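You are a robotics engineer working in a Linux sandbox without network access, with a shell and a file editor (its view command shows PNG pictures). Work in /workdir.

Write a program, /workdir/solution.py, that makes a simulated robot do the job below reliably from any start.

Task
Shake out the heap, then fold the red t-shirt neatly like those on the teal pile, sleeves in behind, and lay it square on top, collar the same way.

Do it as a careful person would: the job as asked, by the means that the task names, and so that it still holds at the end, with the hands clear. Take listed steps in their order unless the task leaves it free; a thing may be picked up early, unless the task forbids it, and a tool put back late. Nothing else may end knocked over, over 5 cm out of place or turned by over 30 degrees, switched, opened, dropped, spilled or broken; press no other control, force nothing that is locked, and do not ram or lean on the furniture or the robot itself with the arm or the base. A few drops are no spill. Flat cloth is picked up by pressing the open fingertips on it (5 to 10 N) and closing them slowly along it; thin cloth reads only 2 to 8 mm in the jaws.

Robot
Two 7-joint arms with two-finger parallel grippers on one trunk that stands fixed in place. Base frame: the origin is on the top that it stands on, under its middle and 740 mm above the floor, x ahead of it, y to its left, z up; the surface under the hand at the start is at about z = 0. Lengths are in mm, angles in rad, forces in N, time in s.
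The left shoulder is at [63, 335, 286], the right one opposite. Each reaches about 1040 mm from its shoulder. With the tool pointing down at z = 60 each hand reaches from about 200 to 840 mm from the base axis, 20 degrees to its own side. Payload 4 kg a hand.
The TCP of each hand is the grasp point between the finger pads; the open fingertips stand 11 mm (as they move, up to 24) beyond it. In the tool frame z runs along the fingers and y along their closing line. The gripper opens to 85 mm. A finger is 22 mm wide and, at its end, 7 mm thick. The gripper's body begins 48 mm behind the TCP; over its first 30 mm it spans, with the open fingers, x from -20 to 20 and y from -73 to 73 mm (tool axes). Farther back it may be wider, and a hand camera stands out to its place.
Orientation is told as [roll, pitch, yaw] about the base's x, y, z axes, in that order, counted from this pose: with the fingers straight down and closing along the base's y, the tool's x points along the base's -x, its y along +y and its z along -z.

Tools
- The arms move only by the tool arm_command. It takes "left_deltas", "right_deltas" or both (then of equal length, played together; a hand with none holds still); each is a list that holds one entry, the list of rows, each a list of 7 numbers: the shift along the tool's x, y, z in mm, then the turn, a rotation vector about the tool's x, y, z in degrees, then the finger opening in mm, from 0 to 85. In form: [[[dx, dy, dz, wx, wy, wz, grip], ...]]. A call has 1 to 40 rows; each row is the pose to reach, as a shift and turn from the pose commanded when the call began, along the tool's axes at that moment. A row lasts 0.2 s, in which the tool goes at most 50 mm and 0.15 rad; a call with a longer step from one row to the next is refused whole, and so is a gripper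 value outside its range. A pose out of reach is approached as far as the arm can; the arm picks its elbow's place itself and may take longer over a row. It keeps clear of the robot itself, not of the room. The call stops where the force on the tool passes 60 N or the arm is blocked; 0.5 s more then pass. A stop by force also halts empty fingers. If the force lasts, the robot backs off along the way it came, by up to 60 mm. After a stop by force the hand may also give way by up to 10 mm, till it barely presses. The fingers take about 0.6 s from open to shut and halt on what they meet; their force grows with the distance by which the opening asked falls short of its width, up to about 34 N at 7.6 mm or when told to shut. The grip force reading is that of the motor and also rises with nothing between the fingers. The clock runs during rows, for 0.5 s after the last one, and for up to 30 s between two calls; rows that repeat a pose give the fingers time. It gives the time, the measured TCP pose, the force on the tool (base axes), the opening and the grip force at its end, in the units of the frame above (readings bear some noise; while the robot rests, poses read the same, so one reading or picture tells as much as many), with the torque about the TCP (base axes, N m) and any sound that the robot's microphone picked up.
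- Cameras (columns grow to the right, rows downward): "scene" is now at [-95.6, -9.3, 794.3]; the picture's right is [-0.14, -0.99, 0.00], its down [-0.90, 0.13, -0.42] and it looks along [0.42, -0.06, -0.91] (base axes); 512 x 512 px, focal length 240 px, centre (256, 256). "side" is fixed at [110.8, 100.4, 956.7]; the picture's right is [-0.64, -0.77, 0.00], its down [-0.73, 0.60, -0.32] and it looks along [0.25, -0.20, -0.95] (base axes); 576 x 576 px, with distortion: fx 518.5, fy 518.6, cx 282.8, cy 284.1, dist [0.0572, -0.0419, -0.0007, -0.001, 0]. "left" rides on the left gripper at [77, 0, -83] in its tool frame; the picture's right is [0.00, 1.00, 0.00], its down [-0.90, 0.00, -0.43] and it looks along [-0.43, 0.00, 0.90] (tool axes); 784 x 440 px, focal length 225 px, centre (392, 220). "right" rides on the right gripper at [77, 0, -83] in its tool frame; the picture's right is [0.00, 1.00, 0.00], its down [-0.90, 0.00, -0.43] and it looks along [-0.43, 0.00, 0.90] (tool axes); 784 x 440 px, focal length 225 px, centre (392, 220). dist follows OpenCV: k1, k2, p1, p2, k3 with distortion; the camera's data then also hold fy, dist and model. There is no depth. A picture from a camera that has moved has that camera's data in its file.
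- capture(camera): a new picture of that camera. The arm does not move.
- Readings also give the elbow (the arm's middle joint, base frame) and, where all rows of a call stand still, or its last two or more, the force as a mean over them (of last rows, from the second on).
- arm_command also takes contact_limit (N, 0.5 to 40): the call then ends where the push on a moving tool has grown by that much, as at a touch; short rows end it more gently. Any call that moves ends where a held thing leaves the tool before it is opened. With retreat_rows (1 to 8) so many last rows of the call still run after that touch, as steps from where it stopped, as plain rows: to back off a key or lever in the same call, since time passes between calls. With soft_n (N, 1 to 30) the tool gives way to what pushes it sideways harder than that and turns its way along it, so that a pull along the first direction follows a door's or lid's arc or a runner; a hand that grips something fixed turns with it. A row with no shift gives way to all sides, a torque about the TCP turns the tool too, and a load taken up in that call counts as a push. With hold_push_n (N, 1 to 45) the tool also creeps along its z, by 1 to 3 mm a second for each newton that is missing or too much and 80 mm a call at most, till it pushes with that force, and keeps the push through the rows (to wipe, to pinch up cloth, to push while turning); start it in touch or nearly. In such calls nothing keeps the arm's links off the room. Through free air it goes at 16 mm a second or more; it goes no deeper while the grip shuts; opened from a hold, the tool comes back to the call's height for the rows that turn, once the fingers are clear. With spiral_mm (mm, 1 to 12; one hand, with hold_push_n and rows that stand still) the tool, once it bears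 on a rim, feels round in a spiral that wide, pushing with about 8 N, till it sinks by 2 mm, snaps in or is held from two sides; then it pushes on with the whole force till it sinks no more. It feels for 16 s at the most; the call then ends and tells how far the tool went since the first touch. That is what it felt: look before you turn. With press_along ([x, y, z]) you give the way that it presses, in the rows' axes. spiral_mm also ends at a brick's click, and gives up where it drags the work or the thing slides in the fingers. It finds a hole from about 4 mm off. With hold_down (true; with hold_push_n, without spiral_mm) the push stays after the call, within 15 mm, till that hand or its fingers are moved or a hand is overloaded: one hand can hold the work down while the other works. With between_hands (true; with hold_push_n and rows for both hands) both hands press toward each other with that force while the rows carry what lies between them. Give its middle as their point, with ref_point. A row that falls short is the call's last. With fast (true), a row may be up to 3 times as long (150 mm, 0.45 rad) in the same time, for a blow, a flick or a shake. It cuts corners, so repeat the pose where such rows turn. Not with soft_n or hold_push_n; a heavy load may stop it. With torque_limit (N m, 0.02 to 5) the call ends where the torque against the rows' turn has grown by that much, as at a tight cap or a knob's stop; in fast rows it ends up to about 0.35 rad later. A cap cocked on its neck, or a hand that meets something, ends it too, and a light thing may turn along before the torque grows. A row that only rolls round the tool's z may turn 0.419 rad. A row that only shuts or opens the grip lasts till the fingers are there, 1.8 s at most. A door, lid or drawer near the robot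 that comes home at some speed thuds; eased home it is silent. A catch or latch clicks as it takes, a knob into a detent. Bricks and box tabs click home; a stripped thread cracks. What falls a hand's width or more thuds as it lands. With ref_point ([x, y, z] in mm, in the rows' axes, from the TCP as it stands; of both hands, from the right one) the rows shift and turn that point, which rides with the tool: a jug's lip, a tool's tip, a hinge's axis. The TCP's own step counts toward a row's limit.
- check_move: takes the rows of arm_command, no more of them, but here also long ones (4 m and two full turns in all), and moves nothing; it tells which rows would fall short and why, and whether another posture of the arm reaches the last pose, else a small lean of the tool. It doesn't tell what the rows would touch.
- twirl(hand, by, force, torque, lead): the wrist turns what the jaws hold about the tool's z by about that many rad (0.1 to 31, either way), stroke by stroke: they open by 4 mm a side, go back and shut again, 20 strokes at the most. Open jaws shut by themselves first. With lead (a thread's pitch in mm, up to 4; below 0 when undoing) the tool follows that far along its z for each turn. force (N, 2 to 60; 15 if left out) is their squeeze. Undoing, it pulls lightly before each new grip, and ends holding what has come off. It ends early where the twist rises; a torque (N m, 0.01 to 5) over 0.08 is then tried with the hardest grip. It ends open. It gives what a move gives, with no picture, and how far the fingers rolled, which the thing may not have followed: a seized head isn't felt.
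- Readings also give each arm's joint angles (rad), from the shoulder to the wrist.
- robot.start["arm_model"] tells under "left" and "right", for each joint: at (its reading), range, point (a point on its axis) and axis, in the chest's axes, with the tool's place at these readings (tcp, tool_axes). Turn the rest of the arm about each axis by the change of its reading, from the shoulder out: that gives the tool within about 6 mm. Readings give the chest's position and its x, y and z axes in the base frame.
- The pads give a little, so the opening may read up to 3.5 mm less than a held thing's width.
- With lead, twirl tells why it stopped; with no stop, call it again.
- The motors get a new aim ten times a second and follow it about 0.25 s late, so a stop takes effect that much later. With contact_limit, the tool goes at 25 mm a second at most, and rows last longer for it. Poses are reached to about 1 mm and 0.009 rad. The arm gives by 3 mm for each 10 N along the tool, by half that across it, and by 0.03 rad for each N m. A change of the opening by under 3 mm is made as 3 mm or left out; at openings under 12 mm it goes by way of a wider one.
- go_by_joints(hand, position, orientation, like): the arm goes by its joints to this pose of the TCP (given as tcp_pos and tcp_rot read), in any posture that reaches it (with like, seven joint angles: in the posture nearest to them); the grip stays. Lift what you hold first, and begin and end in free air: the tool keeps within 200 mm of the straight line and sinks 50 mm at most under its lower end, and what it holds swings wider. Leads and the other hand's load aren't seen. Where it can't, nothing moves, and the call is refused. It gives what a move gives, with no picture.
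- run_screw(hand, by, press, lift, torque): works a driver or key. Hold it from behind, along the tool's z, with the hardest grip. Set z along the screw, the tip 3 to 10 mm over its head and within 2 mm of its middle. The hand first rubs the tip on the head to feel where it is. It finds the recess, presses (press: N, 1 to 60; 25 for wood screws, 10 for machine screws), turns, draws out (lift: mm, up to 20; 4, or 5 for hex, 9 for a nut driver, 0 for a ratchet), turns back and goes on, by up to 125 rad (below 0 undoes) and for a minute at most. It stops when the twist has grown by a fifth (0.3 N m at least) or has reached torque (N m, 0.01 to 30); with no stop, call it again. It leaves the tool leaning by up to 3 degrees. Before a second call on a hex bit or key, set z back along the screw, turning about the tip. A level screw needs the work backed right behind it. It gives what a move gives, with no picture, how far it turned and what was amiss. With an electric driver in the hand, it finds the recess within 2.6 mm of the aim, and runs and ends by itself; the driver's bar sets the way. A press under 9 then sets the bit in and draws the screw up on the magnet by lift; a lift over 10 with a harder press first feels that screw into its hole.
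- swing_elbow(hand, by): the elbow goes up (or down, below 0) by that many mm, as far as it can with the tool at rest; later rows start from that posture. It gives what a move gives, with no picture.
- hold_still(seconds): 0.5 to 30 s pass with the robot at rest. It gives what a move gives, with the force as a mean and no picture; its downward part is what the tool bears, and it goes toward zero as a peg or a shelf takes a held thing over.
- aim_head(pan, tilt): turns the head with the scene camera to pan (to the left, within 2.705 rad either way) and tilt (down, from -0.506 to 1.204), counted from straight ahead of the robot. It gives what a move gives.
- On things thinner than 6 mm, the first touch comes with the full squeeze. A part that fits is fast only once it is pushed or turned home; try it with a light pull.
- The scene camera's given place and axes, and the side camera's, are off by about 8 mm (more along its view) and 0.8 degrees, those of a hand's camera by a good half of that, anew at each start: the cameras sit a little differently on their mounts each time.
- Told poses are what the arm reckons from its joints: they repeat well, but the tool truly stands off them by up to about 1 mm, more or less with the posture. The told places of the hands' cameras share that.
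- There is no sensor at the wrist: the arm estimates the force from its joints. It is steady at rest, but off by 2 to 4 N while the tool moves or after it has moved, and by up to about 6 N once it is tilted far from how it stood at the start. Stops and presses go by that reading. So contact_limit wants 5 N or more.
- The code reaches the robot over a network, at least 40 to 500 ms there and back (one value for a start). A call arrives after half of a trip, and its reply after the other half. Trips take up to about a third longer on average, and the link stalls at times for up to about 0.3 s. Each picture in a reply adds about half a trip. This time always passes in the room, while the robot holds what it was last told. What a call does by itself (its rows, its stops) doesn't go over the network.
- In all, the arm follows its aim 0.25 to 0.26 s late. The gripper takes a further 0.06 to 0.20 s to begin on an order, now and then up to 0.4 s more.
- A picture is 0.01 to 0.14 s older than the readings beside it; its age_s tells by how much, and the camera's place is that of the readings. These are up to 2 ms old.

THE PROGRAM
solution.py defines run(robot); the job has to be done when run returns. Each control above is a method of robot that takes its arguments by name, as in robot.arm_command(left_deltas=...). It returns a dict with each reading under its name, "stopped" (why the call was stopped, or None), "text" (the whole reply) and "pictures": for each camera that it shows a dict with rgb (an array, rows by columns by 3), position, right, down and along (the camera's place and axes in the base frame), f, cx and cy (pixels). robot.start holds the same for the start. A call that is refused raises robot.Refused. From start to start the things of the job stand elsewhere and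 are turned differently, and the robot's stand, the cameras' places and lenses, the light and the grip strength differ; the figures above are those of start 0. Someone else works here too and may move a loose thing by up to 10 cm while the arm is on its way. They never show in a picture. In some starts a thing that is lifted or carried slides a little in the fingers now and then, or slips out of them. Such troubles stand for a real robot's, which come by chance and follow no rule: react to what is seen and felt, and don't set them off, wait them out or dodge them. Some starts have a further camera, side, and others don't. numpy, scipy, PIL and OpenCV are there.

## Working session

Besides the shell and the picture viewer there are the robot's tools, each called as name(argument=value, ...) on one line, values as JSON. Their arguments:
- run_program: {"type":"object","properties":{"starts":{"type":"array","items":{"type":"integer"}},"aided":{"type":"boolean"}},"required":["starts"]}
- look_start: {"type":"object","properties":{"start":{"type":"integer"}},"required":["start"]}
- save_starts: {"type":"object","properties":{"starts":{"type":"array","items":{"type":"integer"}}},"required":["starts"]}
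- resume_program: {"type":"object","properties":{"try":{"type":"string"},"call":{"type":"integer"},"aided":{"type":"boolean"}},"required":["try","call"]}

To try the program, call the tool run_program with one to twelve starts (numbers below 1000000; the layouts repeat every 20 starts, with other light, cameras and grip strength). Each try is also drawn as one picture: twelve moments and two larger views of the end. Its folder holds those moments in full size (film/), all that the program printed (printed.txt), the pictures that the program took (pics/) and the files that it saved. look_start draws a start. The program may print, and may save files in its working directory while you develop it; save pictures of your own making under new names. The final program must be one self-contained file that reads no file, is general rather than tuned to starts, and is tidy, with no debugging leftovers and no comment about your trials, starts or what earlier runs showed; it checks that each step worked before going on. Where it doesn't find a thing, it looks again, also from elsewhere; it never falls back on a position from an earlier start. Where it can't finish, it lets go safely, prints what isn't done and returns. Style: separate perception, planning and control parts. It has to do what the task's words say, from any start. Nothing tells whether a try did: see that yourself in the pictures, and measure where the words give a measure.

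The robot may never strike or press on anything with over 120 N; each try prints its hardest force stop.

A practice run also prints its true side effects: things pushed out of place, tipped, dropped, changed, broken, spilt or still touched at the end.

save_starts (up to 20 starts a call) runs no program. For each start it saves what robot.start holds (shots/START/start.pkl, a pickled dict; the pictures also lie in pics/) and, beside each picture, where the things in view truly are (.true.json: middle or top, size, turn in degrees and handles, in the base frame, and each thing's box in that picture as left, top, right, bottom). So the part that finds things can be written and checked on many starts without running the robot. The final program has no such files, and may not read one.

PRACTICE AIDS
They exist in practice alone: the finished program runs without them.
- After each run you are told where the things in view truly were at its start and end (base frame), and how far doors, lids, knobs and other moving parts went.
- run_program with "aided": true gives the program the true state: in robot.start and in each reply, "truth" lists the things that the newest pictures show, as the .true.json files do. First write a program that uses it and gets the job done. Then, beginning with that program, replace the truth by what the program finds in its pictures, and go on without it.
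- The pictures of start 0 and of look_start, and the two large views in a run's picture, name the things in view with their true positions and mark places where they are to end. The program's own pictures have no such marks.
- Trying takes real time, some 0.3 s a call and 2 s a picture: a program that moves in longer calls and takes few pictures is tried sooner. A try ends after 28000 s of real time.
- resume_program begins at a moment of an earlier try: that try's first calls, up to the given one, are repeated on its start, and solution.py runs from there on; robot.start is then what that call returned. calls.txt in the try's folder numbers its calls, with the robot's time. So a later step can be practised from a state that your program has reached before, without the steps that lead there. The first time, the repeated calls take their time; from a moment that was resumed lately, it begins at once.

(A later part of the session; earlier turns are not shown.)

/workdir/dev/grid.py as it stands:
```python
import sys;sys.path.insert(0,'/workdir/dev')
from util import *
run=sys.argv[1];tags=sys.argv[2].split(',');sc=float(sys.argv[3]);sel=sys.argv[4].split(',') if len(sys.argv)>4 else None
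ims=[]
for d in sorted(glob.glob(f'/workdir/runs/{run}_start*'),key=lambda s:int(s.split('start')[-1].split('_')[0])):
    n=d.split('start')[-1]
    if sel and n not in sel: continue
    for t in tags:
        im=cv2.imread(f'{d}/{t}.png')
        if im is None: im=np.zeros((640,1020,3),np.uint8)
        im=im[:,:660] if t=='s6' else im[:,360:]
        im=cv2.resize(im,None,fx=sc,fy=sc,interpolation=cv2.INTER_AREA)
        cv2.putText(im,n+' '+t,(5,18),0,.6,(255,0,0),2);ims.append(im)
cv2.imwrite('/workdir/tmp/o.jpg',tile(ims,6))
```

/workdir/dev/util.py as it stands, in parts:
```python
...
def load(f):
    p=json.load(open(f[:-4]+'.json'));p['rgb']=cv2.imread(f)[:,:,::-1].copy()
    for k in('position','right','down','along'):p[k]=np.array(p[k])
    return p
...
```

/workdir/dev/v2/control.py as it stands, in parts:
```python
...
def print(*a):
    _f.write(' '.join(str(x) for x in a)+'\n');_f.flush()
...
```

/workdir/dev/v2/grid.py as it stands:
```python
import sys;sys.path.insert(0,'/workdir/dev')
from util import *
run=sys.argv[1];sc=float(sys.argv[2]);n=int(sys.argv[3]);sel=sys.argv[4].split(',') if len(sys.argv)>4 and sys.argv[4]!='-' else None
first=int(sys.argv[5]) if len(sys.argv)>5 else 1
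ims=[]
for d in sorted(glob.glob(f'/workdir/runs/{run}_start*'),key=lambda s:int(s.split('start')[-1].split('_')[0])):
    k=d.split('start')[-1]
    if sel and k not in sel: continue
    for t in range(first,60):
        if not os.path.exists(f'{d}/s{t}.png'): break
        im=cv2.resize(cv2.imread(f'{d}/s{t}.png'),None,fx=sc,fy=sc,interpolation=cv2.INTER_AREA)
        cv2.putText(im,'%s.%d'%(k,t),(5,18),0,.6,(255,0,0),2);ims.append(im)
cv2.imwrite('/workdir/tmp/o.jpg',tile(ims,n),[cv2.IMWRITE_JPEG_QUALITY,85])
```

```bash
cd /workdir; for k in 0 3 4 5 6 7 10 12 14 16 17 18; do echo "== $k"; head -1 runs/010_start$k/log.txt; grep -v '^      q' runs/010_start$k/log.txt | tail -22 | grep -E '^#|!|Trouble|Error|GESTURE' | cut -c1-260 | tail -6; done; python3 dev/v2/grid.py 010 .42 7 0,3,4,5,6,7
```

```text
== 0
['flipl', 'overx', 'Ux', 'Fx']
    raise Trouble(self.state['stopped'] or 'a hand fell short of its aim')
control.Trouble: a hand fell short of its aim
== 3
['flipx', 'overl', 'Ux', 'Fx']
    raise Trouble(self.state['stopped'] or 'a hand fell short of its aim')
control.Trouble: a hand fell short of its aim
== 4
['flipl', 'overl', 'Ux', 'Fl']
    raise Trouble(self.state['stopped'] or 'a hand fell short of its aim')
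control.Trouble: a hand fell short of its aim
== 5
['flipx', 'overx', 'Hx', 'Fx']
    raise Trouble(self.state['stopped'] or 'a hand fell short of its aim')
control.Trouble: a hand fell short of its aim
== 6
['flipl', 'overx', 'Hx', 'Fx']
#44 hem 18 real 22.4 clk 152.6  l [312, 54, 209] F[1, 0, 0] w4.0/27.6 r [563, 56, 226] F[0, 0, -2] w3.6/27.9
    ! left hand out of reach, approached as far as the arm can: row 5 (row 5: the arm would meet the other arm; short by 22.0 mm and 0.0 rad)
    raise Trouble(self.state['stopped'] or 'a hand fell short of its aim')
control.Trouble: a hand fell short of its aim
== 7
['flipx', 'overx', 'Ul', 'Fx']
    raise Trouble(self.state['stopped'] or 'a hand fell short of its aim')
control.Trouble: a hand fell short of its aim
== 10
['flipx', 'overl', 'Hx', 'Fl']
#47 pinch 2 real 29.1 clk 146.5  l [382, 176, 25] F[0, 2, 7] w0.0/22.2 r [511, 134, 29] F[-1, 0, 7] w2.0/26.8
#48 ease 3 real 16.8 clk 147.8  l [381, 176, 28] F[1, 0, -1] w0.0/22.0 r [511, 133, 31] F[-1, 1, 0] w2.0/26.5
#49 H 16 real 82.4 clk 153.9  l [341, 57, 180] F[-1, 0, 0] w0.0/21.4 r [464, -14, 183] F[0, 2, 0] w1.6/26.9
    ! left hand out of reach, approached as far as the arm can: row 7 (row 7: the arm would meet the other arm; short by 29.0 mm and 0.017 rad)
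    raise Trouble(self.state['stopped'] or 'a hand fell short of its aim')
control.Trouble: a hand fell short of its aim
== 12
['flipl', 'overl', 'Ul', 'Fl']
#23 hem 22 real 41.1 clk 67.2  l [310, -184, 467] F[0, 4, 0] w2.5/22.8 r [553, -260, 468] F[0, 1, 0] w2.9/22.8
    ! left hand out of reach, approached as far as the arm can: row 20 (row 20: the arm would meet the other arm; short by 13.0 mm and 0.052 rad)
    raise Trouble(self.state['stopped'] or 'a hand fell short of its aim')
control.Trouble: a hand fell short of its aim
== 14
['fullx', 'tuckx', 'Mx']
#44 release 4 real 16.4 clk 138.2  l [290, 139, 75] F[0, 0, 0] w32.5/0.0 r [296, -195, 76] F[0, -1, 0] w32.5/0.1
#45 travel 16 real 9.0 clk 143.1  l [470, 471, 234] F[0, 0, 0] w85.0/0.1 r [458, -30, 403] F[1, 1, -2] w84.7/0.0
#46 right {'own_corners': [[412.0, 119.0, 2.0], [305.0, 136.0, 12.0], [551.0, -116.0, 7.0], [462.0, -164.0, 20.0]], 'neck': [335.0, -263.0, 7.0], 'lies_open': 0.5, 'top_z': 34.0, 'corners': [[433.0, 128.0, 6.0], [287.0, 164.0, 6.0], [286.0, -257.0, 25.0], [534
ValueError: zero-size array to reduction operation minimum which has no identity
== 16
['flipx', 'overx', 'Ux', 'Fx']
#16 release 4 real 24.1 clk 54.7  l [290, 171, 77] F[1, -1, 0] w32.1/0.0 r [295, -228, 74] F[2, 0, -1] w32.1/0.0
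#17 travel 12 real 4.6 clk 58.5  l [470, 469, 234] F[0, -2, 1] w85.2/0.0 r [457, -30, 403] F[3, -1, 0] w85.2/0.0
#18 right {'own_corners': [[359.0, 75.0, 2.0], [568.0, 188.0, 2.0], [288.0, 195.0, 2.0], [351.0, 196.0, 1.0]], 'neck': [485.0, 243.0, 20.0], 'lies_open': 0.28, 'top_z': 56.0, 'corners': [[436.0, 273.0, 15.0], [275.0, 201.0, 7.0], [384.0, 54.0, 5.0], [573.0, 18
ValueError: zero-size array to reduction operation minimum which has no identity
== 17
['fullx', 'tuckx', 'Ml']
#47 pinch 2 real 38.0 clk 143.7  l [483, -63, 29] F[-2, 6, 11] w5.2/17.7 r [359, -28, 30] F[2, -1, 5] w3.6/28.6
#48 ease 3 real 19.6 clk 144.9  l [483, -62, 31] F[0, 3, 3] w4.4/28.4 r [358, -28, 32] F[2, -2, 0] w3.6/28.2
#49 M 33 real 93.1 clk 152.2  l [482, 428, 83] F[0, -2, 1] w4.4/28.6 r [416, 308, 85] F[1, 2, -1] w3.2/29.0
#50 release 4 real 18.2 clk 154.3  l [499, 423, 120] F[1, 3, 1] w42.4/0.1 r [434, 295, 120] F[2, 0, 0] w42.4/0.0
#51 travel 24 real 6.1 clk 159.6  l [368, 418, 304] F[1, 1, 0] w84.8/0.1 r [470, -470, 233] F[1, 0, 1] w85.2/0.1
#52 left {'own_corners': [[282.0, 352.0, 43.0], [368.0, 512.0, 21.0], [327.0, 445.0, 43.0], [270.0, 382.0, 43.0]], 'neck': [267.0, 492.0, 44.0], 'lies_open': 0.34, 'top_z': 94.0, 'corners': [[325.0, 558.0, 38.0], [230.0, 337.0, 32.0], [425.0, 294.0, 62.0], [49
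== 18
['flipl', 'overx', 'Ux', 'Cx']
    raise Trouble(self.state['stopped'] or 'a hand fell short of its aim')
control.Trouble: a hand fell short of its aim
```

View /workdir/tmp/o.jpg

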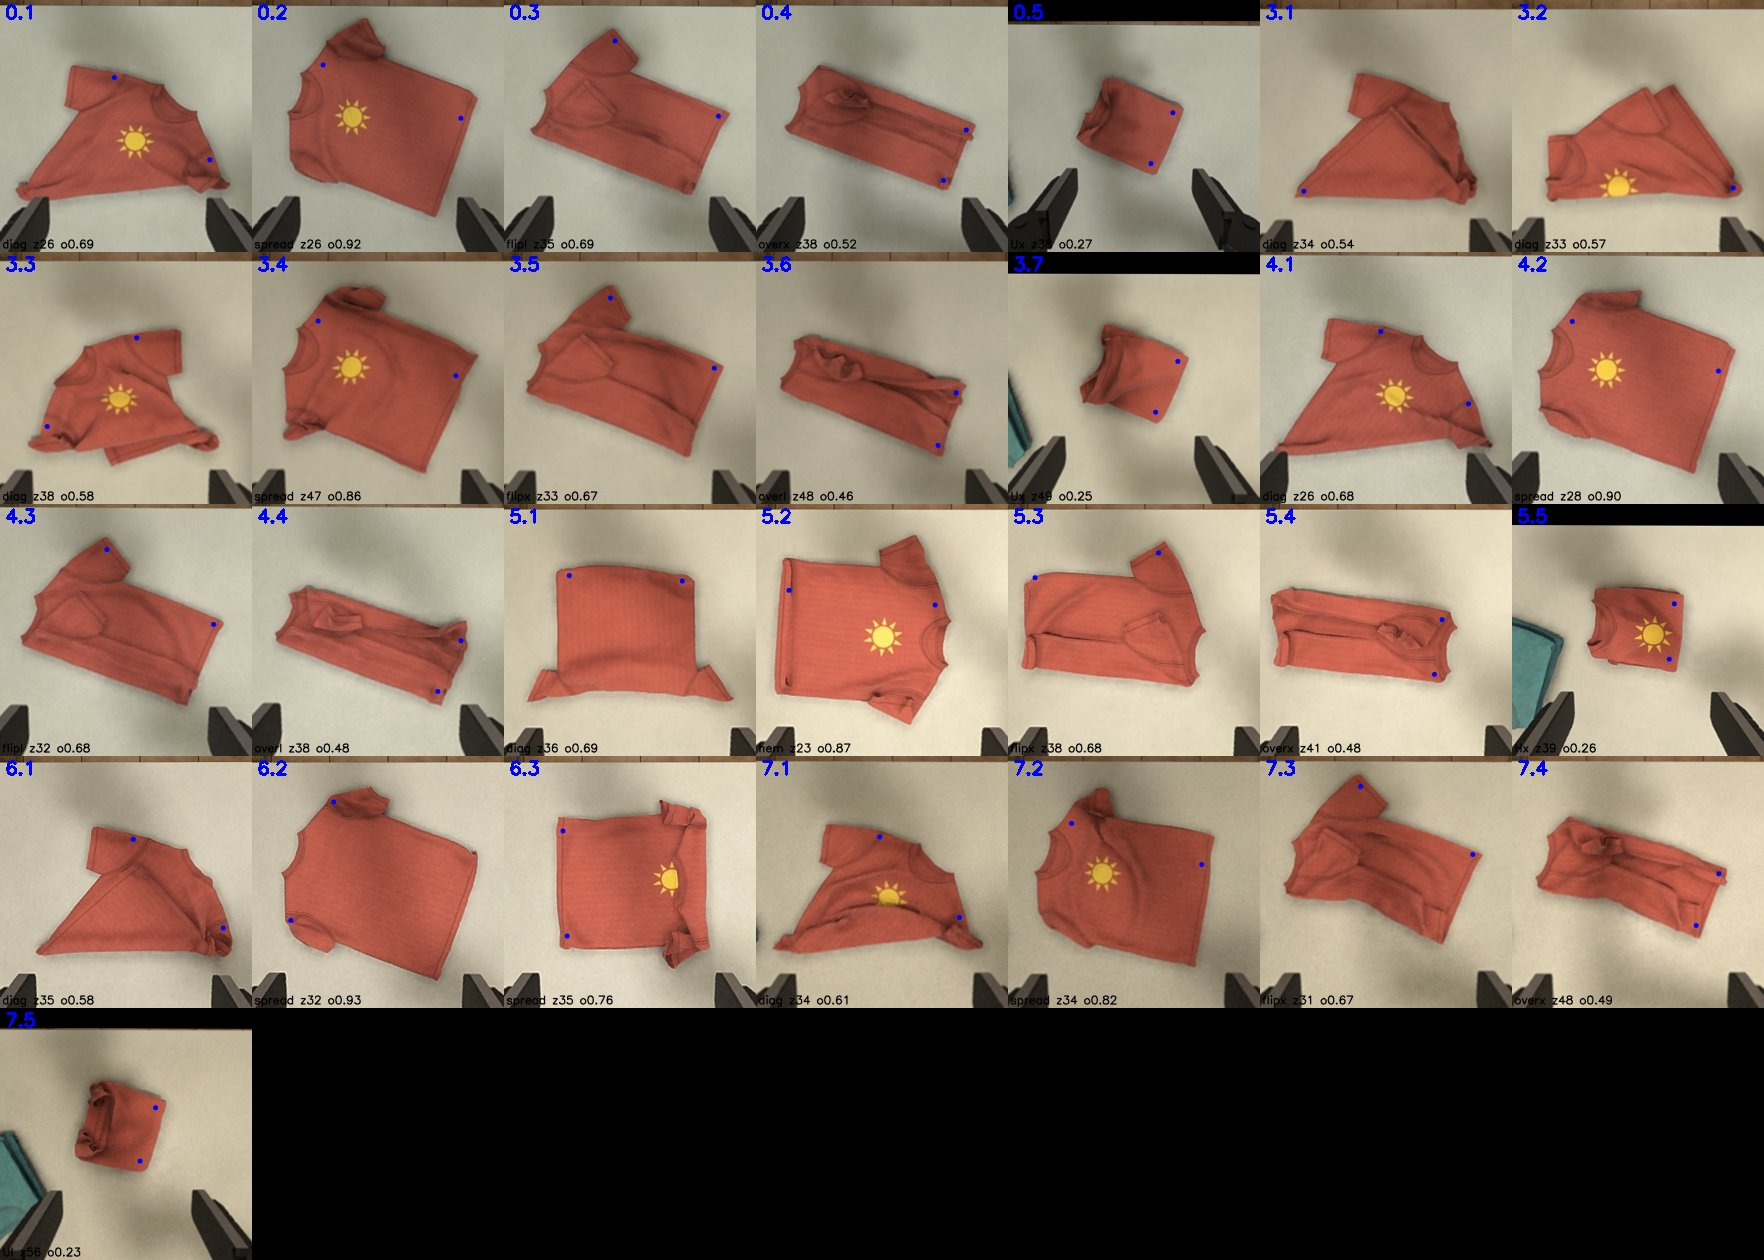

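```bash
cd /workdir; python3 dev/v2/grid.py 010 .42 7 10,12,14,16,17,18;  for k in 0 3 4 5 6 7 10 12 18; do echo "== $k"; grep -B3 -A1 -E '^    ! ' runs/010_start$k/log.txt | cut -c1-240 | tail -6; grep GESTURE runs/010_start$k/log.txt | tail -1; done
```

```text
== 0
      q [-0.41, 0.37, -0.11, 1.65, 0.04, 1.12, -0.01] [0.91, 1.19, 1.06, 1.25, -1.04, 1.53, -0.21]
#54 travel 15 real 31.4 clk 150.8  l [424, 52, 164] F[-1, 0, 2] w45.3/0.0 r [518, -49, 35] F[0, -1, 1] w45.3/0.3
      q [0.41, 0.53, -0.35, 1.68, 0.21, 0.97, -0.55] [0.91, 1.19, 1.06, 1.26, -1.04, 1.53, -0.21]
    ! left hand out of reach, approached as far as the arm can: row 11 (row 11: the arm would meet the other arm; short by 12.0 mm and 0.017 rad)
Traceback (most recent call last):
GESTURE F ['right', 'left'] clearance 33 cost 25
== 3
      q [-0.46, 0.37, -0.17, 1.66, 0.07, 1.12, -0.04] [0.94, 1.12, 0.94, 1.32, -0.94, 1.44, -0.28]
#83 travel 14 real 26.8 clk 240.2  l [399, 63, 163] F[1, 1, -1] w45.2/0.0 r [490, -34, 36] F[-1, 1, 2] w45.2/0.0
      q [0.38, 0.49, -0.41, 1.77, 0.24, 0.94, -0.6] [0.94, 1.12, 0.94, 1.33, -0.94, 1.43, -0.28]
    ! left hand out of reach, approached as far as the arm can: row 11 (row 11: the arm would meet the other arm; short by 45.0 mm and 0.07 rad)
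Traceback (most recent call last):
GESTURE F ['right', 'left'] clearance 35 cost 24
== 4
   travel 1 margin inf
#45 travel 26 real 9.4 clk 158.3  l [542, -36, 177] F[1, 1, -1] w40.4/0.0 r [346, -150, 233] F[-1, 0, 0] w40.4/0.1
      q [0.62, 0.75, 0.01, 1.17, -0.09, 1.15, -0.43] [-0.13, 1.31, -2.21, 1.95, -2.06, -2.05, 3.05]
    ! right hand out of reach, approached as far as the arm can: row 17 (row 17: joint 6, 7 at its end (1 is at the shoulder); short by 13.0 mm and 0.122 rad)
Traceback (most recent call last):
GESTURE U ['left', 'right'] clearance 22 cost 12
== 5
   travel 2 margin inf
#54 travel 14 real 5.7 clk 165.4  l [527, 94, 164] F[1, -1, 0] w44.8/0.0 r [456, 119, 284] F[0, 0, -1] w85.2/0.1
      q [0.13, 0.95, -0.73, 1.07, 0.46, 1.56, -0.7] [0.9, 0.68, 0.02, 0.95, 0.06, 1.44, -0.88]
    ! left hand out of reach, approached as far as the arm can: row 10 (row 10: the arm would meet the other arm; short by 18.0 mm and 0.017 rad)
Traceback (most recent call last):
GESTURE F ['left', 'right'] clearance 36 cost 11
== 6
      q [0.48, 0.63, -0.34, 2.19, 0.53, 0.4, -1.28] [0.9, 1.16, 0.53, 0.87, -0.51, 1.22, -0.46]
#44 hem 18 real 22.4 clk 152.6  l [312, 54, 209] F[1, 0, 0] w4.0/27.6 r [563, 56, 226] F[0, 0, -2] w3.6/27.9
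      q [0.05, 0.49, -1.11, 1.86, 0.49, 1.1, -1.36] [0.85, 0.89, 0.58, 0.79, -0.44, 1.54, -0.43]
    ! left hand out of reach, approached as far as the arm can: row 5 (row 5: the arm would meet the other arm; short by 22.0 mm and 0.0 rad)
Traceback (most recent call last):
GESTURE hem ['right', 'left'] clearance 27 cost 11
== 7
      q [-0.1, 0.37, 0.32, 1.66, -0.13, 1.13, 0.15] [0.82, 1.18, 0.83, 1.01, -0.88, 1.51, -0.33]
#55 travel 14 real 25.1 clk 155.0  l [422, 58, 157] F[-1, 0, 0] w44.8/0.1 r [542, -1, 36] F[0, 0, 3] w45.2/0.1
      q [0.69, 0.5, 0.07, 1.72, -0.04, 0.93, -0.38] [0.82, 1.18, 0.83, 1.01, -0.88, 1.5, -0.33]
    ! left hand out of reach, approached as far as the arm can: row 11 (row 11: the arm would meet the other arm; short by 19.0 mm and 0.017 rad)
Traceback (most recent call last):
GESTURE F ['right', 'left'] clearance 27 cost 23
== 10
      q [0.49, 0.58, 0.07, 2.26, -0.19, 0.21, 0.07] [0.98, 1.27, 0.91, 0.81, -1.02, 1.52, -0.66]
#49 H 16 real 82.4 clk 153.9  l [341, 57, 180] F[-1, 0, 0] w0.0/21.4 r [464, -14, 183] F[0, 2, 0] w1.6/26.9
      q [0.64, 0.38, -0.36, 1.89, 0.38, 0.95, -0.88] [0.52, 0.61, 0.09, 1.48, -0.41, 1.13, -0.58]
    ! left hand out of reach, approached as far as the arm can: row 7 (row 7: the arm would meet the other arm; short by 29.0 mm and 0.017 rad)
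Traceback (most recent call last):
GESTURE H ['right', 'left'] clearance 29 cost 8
== 12
      q [0.23, 0.91, -0.38, 1.47, 0.4, 0.84, 0.78] [0.76, 0.96, 0.79, 1.57, -0.79, 0.96, -1.24]
#23 hem 22 real 41.1 clk 67.2  l [310, -184, 467] F[0, 4, 0] w2.5/22.8 r [553, -260, 468] F[0, 1, 0] w2.9/22.8
      q [0.96, 0.49, -0.34, 0.76, 0.19, 1.63, -0.94] [0.49, 0.45, 0.74, 0.84, -0.35, 1.85, -0.16]
    ! left hand out of reach, approached as far as the arm can: row 20 (row 20: the arm would meet the other arm; short by 13.0 mm and 0.052 rad)
Traceback (most recent call last):
GESTURE hem ['right', 'left'] clearance 39 cost 10
== 18
   travel 1 margin 27
#59 travel 30 real 9.5 clk 184.6  l [362, 184, 54] F[1, 0, -2] w39.7/0.0 r [498, 206, 33] F[-1, 0, -1] w39.7/0.1
      q [0.4, 0.5, -0.19, 2.29, 0.67, 0.33, 1.96] [0.97, 1.21, 0.29, 0.68, -0.28, 1.28, -0.78]
    ! left hand out of reach, approached as far as the arm can: row 30 (row 30: the arm would meet the other arm; short by 23.0 mm and 0.0 rad)
Traceback (most recent call last):
GESTURE U ['left', 'right'] clearance 34 cost 3
```

View /workdir/tmp/o.jpg

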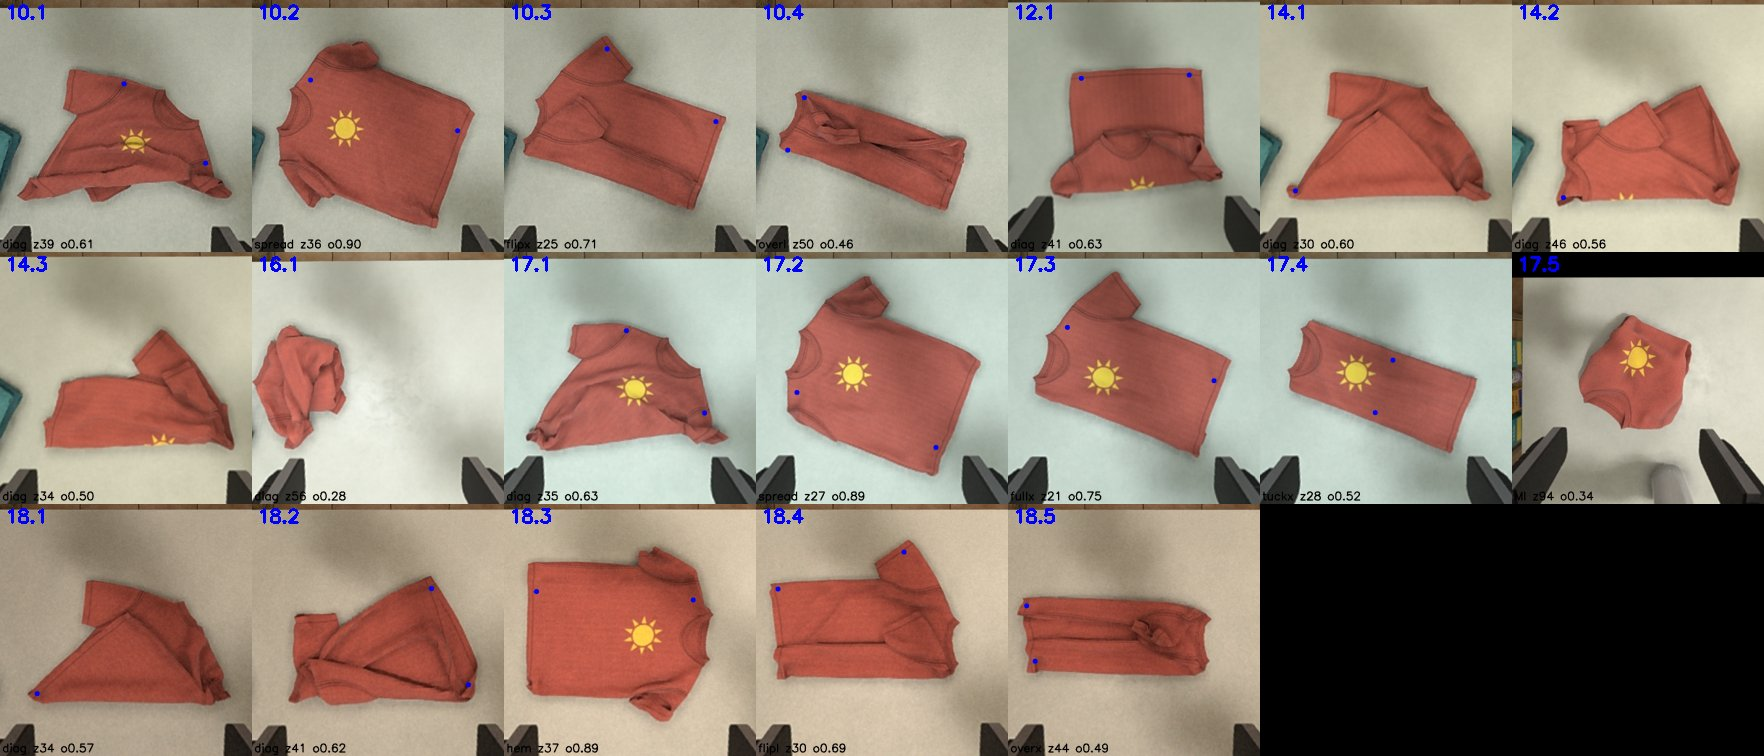

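```bash
cd /workdir; python3 -c "
import cv2,numpy as np
a=[cv2.imread(f'runs/010_start{k}/s{t}.png') for k,t in [(17,3),(17,4),(17,5),(5,4),(5,5),(0,5)]]
cv2.imwrite('tmp/o.jpg',np.vstack([np.hstack(a[:3]),np.hstack(a[3:])]))"; cat runs/010_start17/log.txt | cut -c1-330 | tail -32
```

```text
      q [0.11, 0.97, -0.57, 1.45, 0.6, 0.91, 1.01] [0.5, 0.66, 0.38, 2.08, -0.5, 0.48, 1.52]
#39 pinch 2 real 69.0 clk 122.7  l [562, 107, 27] F[2, 1, 7] w4.4/5.9 r [435, -240, 27] F[1, 0, 5] w3.6/26.4
      q [0.11, 0.96, -0.56, 1.46, 0.6, 0.89, 1.0] [0.5, 0.67, 0.37, 2.08, -0.5, 0.48, 1.52]
#40 ease 3 real 15.9 clk 123.9  l [560, 108, 28] F[2, 2, -1] w4.0/4.6 r [434, -240, 30] F[2, 0, -2] w3.6/25.7
      q [0.11, 0.96, -0.57, 1.46, 0.6, 0.9, 1.01] [0.51, 0.66, 0.38, 2.08, -0.49, 0.49, 1.51]
#41 tuck 16 real 48.1 clk 127.9  l [570, 106, 37] F[2, 2, 0] w4.0/4.8 r [447, -245, 36] F[0, -1, -1] w3.2/25.3
      q [0.21, 1.25, -0.57, 0.78, 0.43, 1.61, 1.27] [0.29, 0.99, 0.42, 1.46, -0.49, 1.4, 1.58]
#42 release 4 real 10.8 clk 129.5  l [589, 101, 70] F[1, 2, 0] w32.0/0.1 r [468, -251, 68] F[-1, 1, -2] w32.4/0.2
      q [0.18, 1.17, -0.58, 0.83, 0.43, 1.55, 1.26] [0.28, 0.97, 0.45, 1.37, -0.47, 1.5, 1.56]
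   travel 1 margin 47
#43 travel 19 real 5.7 clk 134.6  l [471, 469, 235] F[2, 1, -1] w85.2/0.1 r [458, -50, 404] F[0, -2, 0] w85.2/0.2
      q [-0.43, 0.37, -0.14, 1.64, 0.06, 1.13, -0.02] [1.18, 0.44, 0.94, 1.13, -0.32, 1.63, -0.35]
#44 right {'own_corners': [[304.0, -221.0, 2.0], [382.0, -249.0, 4.0], [474.0, 78.0, 6.0], [494.0, 54.0, 1.0]], 'neck': [504.0, 156.0, 3.0], 'lies_open': 0.52, 'top_z': 28.0, 'corners': [[412.0, 178.0, 5.0], [263.0, -203.0, 2.0], [440.0, -266.0, 12.0], [577.0, 130.0, 13.0]]}
collar [(np.float64(3.119253668101398), array([505.61461336, 166.06471544,  -1.89169962]), np.float64(112.0))] [490.20522502 171.80079463  -1.86963007]
GESTURE M ['left', 'right'] clearance 28 cost 17
   travel 1 margin inf
#45 travel 20 real 12.1 clk 140.3  l [486, -60, 35] F[2, 2, 0] w45.2/0.0 r [355, -30, 36] F[-1, 0, -1] w45.2/0.0
      q [0.17, 1.06, -0.73, 1.41, 0.36, 0.81, 1.06] [0.82, 0.62, 0.17, 2.15, -0.85, 0.29, 1.36]
#46 press 2 real 6.6 clk 141.3  l [486, -61, 30] F[1, 2, 2] w45.2/0.0 r [357, -28, 30] F[0, -1, 1] w45.2/0.1
      q [0.18, 1.07, -0.73, 1.41, 0.37, 0.8, 1.06] [0.81, 0.64, 0.15, 2.14, -0.86, 0.28, 1.37]
#47 pinch 2 real 38.0 clk 143.7  l [483, -63, 29] F[-2, 6, 11] w5.2/17.7 r [359, -28, 30] F[2, -1, 5] w3.6/28.6
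      q [0.18, 1.07, -0.73, 1.4, 0.36, 0.81, 1.06] [0.81, 0.64, 0.13, 2.15, -0.87, 0.25, 1.38]
#48 ease 3 real 19.6 clk 144.9  l [483, -62, 31] F[0, 3, 3] w4.4/28.4 r [358, -28, 32] F[2, -2, 0] w3.6/28.2
      q [0.18, 1.07, -0.73, 1.4, 0.36, 0.81, 1.06] [0.81, 0.63, 0.15, 2.15, -0.86, 0.27, 1.37]
#49 M 33 real 93.1 clk 152.2  l [482, 428, 83] F[0, -2, 1] w4.4/28.6 r [416, 308, 85] F[1, 2, -1] w3.2/29.0
      q [-0.16, 0.92, -0.08, 1.31, 0.21, 1.44, 0.47] [0.9, 1.16, 0.06, 0.69, -0.52, 1.23, 1.97]
#50 release 4 real 18.2 clk 154.3  l [499, 423, 120] F[1, 3, 1] w42.4/0.1 r [434, 295, 120] F[2, 0, 0] w42.4/0.0
      q [-0.15, 0.9, -0.08, 1.22, 0.2, 1.55, 0.48] [0.86, 1.05, 0.04, 0.85, -0.53, 1.11, 2.05]
   travel 1 margin inf
#51 travel 24 real 6.1 clk 159.6  l [368, 418, 304] F[1, 1, 0] w84.8/0.1 r [470, -470, 233] F[1, 0, 1] w85.2/0.1
      q [-0.33, -0.02, -0.02, 1.9, -0.04, 1.17, 0.33] [0.35, 0.5, 1.02, 1.68, -0.45, 1.22, 0.48]
#52 left {'own_corners': [[282.0, 352.0, 43.0], [368.0, 512.0, 21.0], [327.0, 445.0, 43.0], [270.0, 382.0, 43.0]], 'neck': [267.0, 492.0, 44.0], 'lies_open': 0.34, 'top_z': 94.0, 'corners': [[325.0, 558.0, 38.0], [230.0, 337.0, 32.0], [425.0, 294.0, 62.0], [492.0, 443.0, 50.0]]}
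```

View /workdir/tmp/o.jpg

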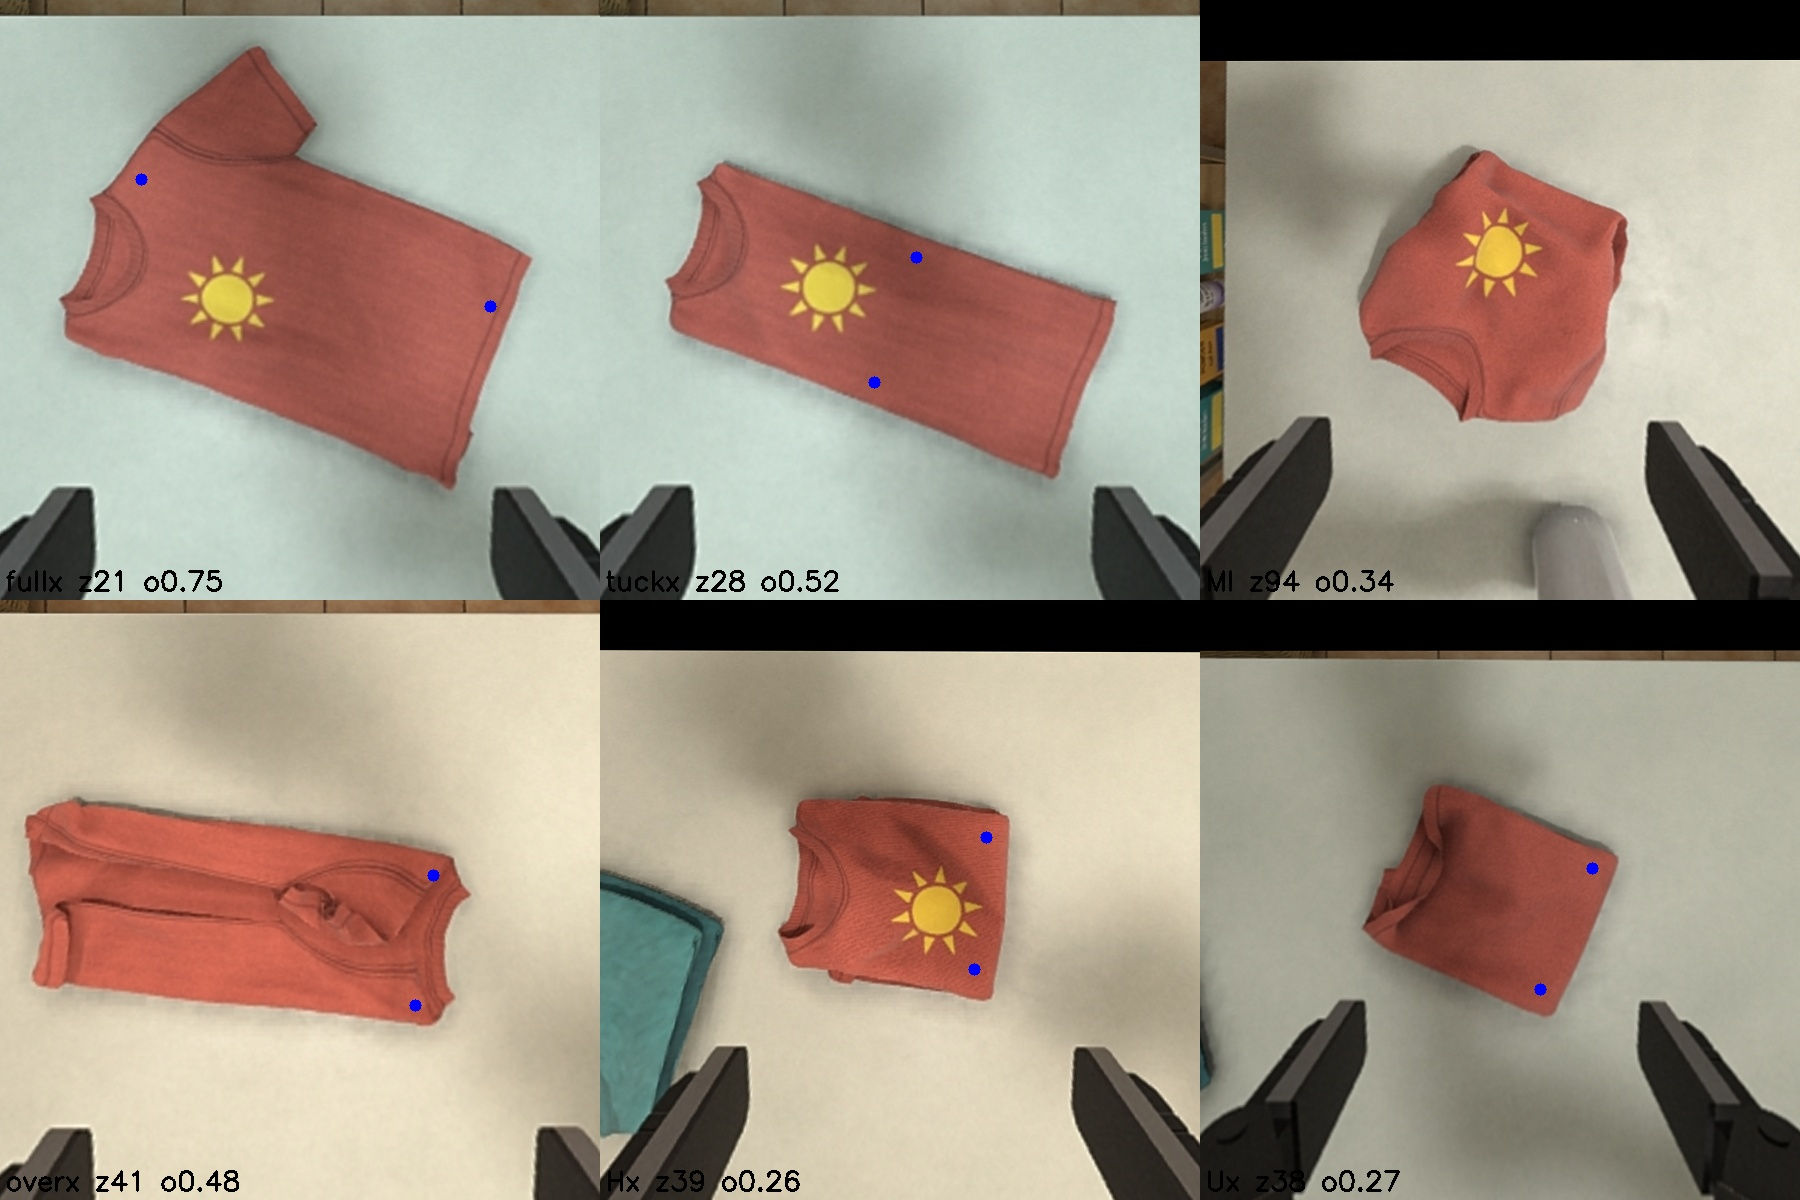

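View /workdir/runs/010_start17/film.png

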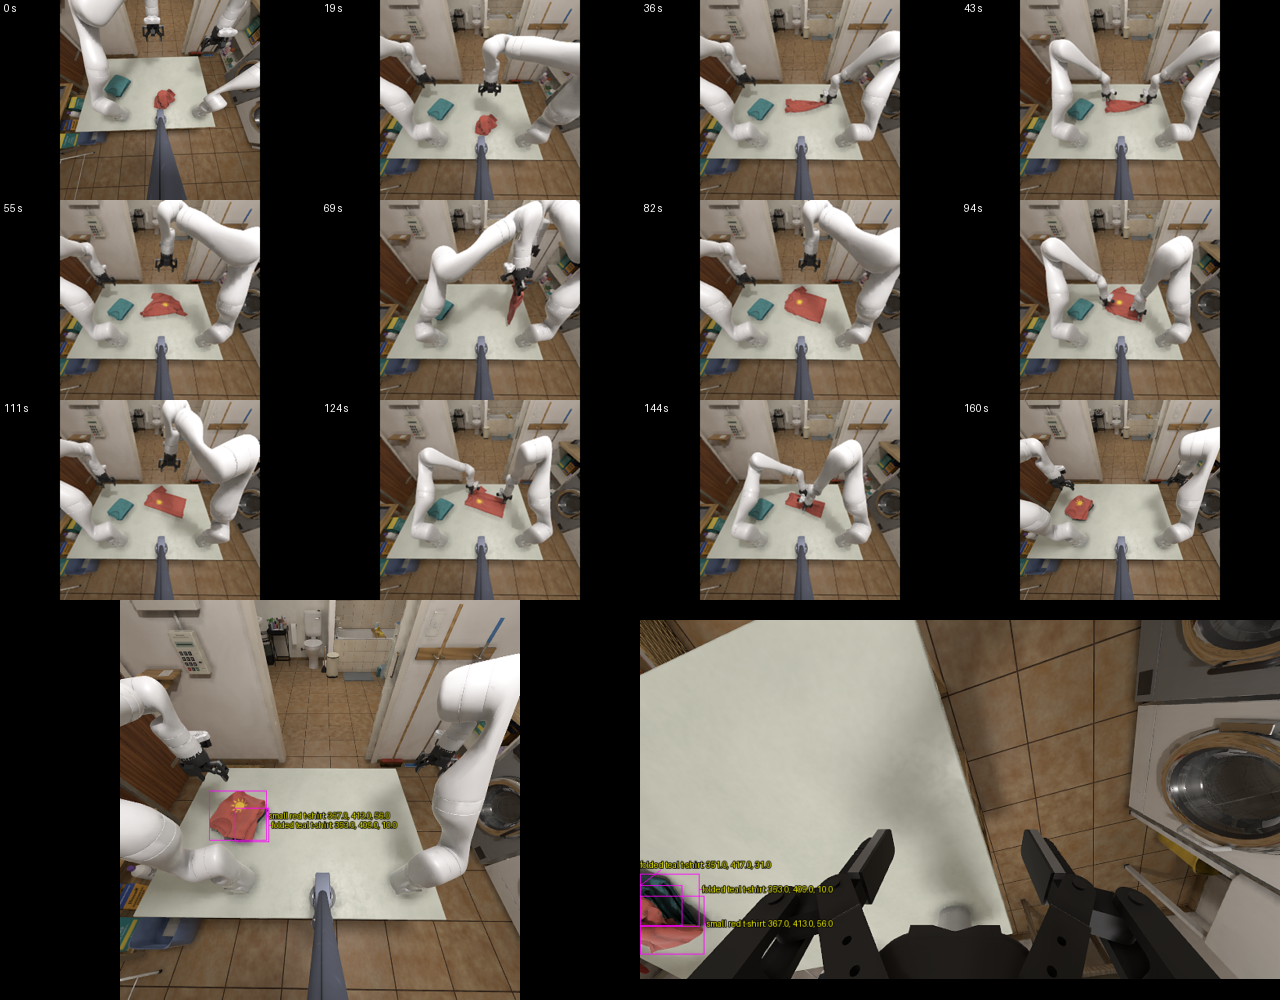

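```bash
cd /workdir; cat runs/010_start0/calls.txt | tail -3 | cut -c1-600; ls runs/010_start0; python3 - <<'E'
import pickle,numpy as np
s=pickle.load(open('shots/0/start.pkl','rb'))
for h in('left','right'):
    m=s['arm_model'][h]
    for k in m: print(h,k,np.round(np.array(m[k]),3).tolist())
E
cat dev/v2/mock.py; ls runs; grep -h '!' runs/007*/log.txt | head -5; ls runs/007_start0
```

```text
52 145.5 s capture
53 147.9 s arm_command
54 150.8 s arm_command
calls.txt
film
film.png
log.txt
pics
printed.txt
s1.png
s2.png
s3.png
s4.png
s5.png
solution.py
left at [0.498, 0.671, -0.164, 0.864, 0.101, 1.613, 2.519]
left range [[-3.054, 3.054], [-2.199, 2.199], [-3.054, 3.054], [0.035, 2.531], [-3.054, 3.054], [-2.042, 2.042], [-3.054, 3.054]]
left point [[60.0, 330.0, -128.3], [62.6, 334.7, 0.0], [180.6, 277.8, 164.8], [291.8, 210.2, 330.2], [457.3, 83.7, 339.6], [543.2, 21.9, 344.1], [543.2, 21.7, 176.7]]
left axis [[0.0, 0.0, -1.0], [0.478, 0.879, 0.0], [0.546, -0.297, 0.783], [0.583, 0.806, -0.101], [0.812, -0.582, 0.042], [0.583, 0.813, -0.0], [0.0, -0.0, -1.0]]
import sys,os,pickle,glob,json,numpy as np
sys.path[:0]=['/workdir/dev','/workdir']
n=sys.argv[1];os.makedirs(f'/workdir/tmp/m_start{n}',exist_ok=True);os.chdir(f'/workdir/tmp/m_start{n}')
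from util import *
from scipy.spatial.transform import Rotation as Rot
R0=np.diag([-1.,1,-1])
def ori(r=0,p=0,y=0): return Rot.from_euler('xyz',[r,p,y]).as_matrix()@R0
def rpy(R): return [float(a) for a in Rot.from_matrix(R@R0).as_euler('xyz')]
class M:
    Refused=Exception
    def __init__(s):
        s.start=pickle.load(open(f'/workdir/shots/{int(n)%20}/start.pkl','rb'));s.st=dict(s.start);s._n=1;s.st['text']='';s.st['stopped']=None
        s.start['truth']=json.load(open('/workdir/shots/4/pics/000_scene.true.json'))['things'];s.k=0
    def aim_head(s,**k): return s.st
    def go_by_joints(s,hand,position,orientation,like):
        s.st[hand+'_tcp_pos']=position;s.st[hand+'_tcp_rot']=orientation;return s.st
    def arm_command(s,**k):
        for h in('left','right'):
            if h+'_deltas' in k:
                r=np.array(k[h+'_deltas'][0]);d=np.diff(np.vstack([np.zeros(7),r]),axis=0);Rr=Rot.from_rotvec(np.radians(np.vstack([np.zeros(3),r[:,3:6]])))
                f=3 if k.get('fast') else 1
                assert np.linalg.norm(d[:,:3],axis=1).max()<=50*f and (Rr[:-1].inv()*Rr[1:]).magnitude().max()<=.15*f,(d,)
                Q=ori(*s.st[h+'_tcp_rot']);s.st[h+'_tcp_pos']=(s.st[h+'_tcp_pos']+Q@r[-1,:3]).tolist();s.st[h+'_tcp_rot']=rpy(Q@Rr[-1].as_matrix())
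        return s.st
    def capture(s,camera):
        import fit0
        t=[t for t in s.start['truth'] if 'neck' in t][0]
        p=load(sorted(glob.glob(f'/workdir/runs/008_start5/pics/*_{camera}.png'))[1 if camera!='left' else 0]);t['neck']=[451,-151,0]
        if camera!='scene':
            s.k+=1
            if s.k>2:
                im=np.full((370,470,3),200,np.uint8);cv2.fillPoly(im,[fit0.px(fit0.place((440,-245,np.pi/2),fit0.OUT)).astype(np.int32)],(200,70,60));im[180:190,260:280]=(240,200,40);t['neck']=[440,-220,0]
                p=dict(rgb=im,position=np.array([370,0,1004.]),right=np.array([0,-1.,0]),down=np.array([-1.,0,0]),along=np.array([0,0,-1.]),f=500,cx=235,cy=185)
        return {'pictures':{camera:p},'truth':s.start['truth']}
import solution
solution.run(M())
002_start1
003_start0
004_start0
005_start0
005_start20
005_start40
005_start60
006_start0
006_start10
006_start12
006_start14
006_start15
006_start16
006_start17
006_start3
006_start4
006_start5
006_start6
006_start7
007_start0
007_start3
007_start4
007_start5
008_start0
008_start10
008_start12
008_start14
008_start15
008_start16
008_start17
008_start3
008_start4
008_start5
008_start6
008_start7
009_start0
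009_start10
009_start12
009_start14
009_start16
009_start17
009_start18
009_start3
009_start4
009_start5
009_start6
009_start7
010_start0
010_start10
010_start12
010_start14
010_start16
010_start17
010_start18
010_start3
010_start4
010_start5
010_start6
010_start7
calls.txt
film
film.png
log.txt
pics
printed.txt
probe.pkl
solution.pyTraceback (most recent call last):
    return bound(*args, **kwds)
numpy._core._exceptions._UFuncOutputCastingError: Cannot cast ufunc 'multiply' output from dtype('float64') to dtype('bool') with casting rule 'same_kind'

During handling of the above exception, another exception occurred:

Traceback (most recent call last):
  File "<stdin>", line 5, in <module>
numpy._core._exceptions._UFuncOutputCastingError: Cannot cast ufunc 'multiply' output from dtype('float64') to dtype('bool') with casting rule 'same_kind'
```

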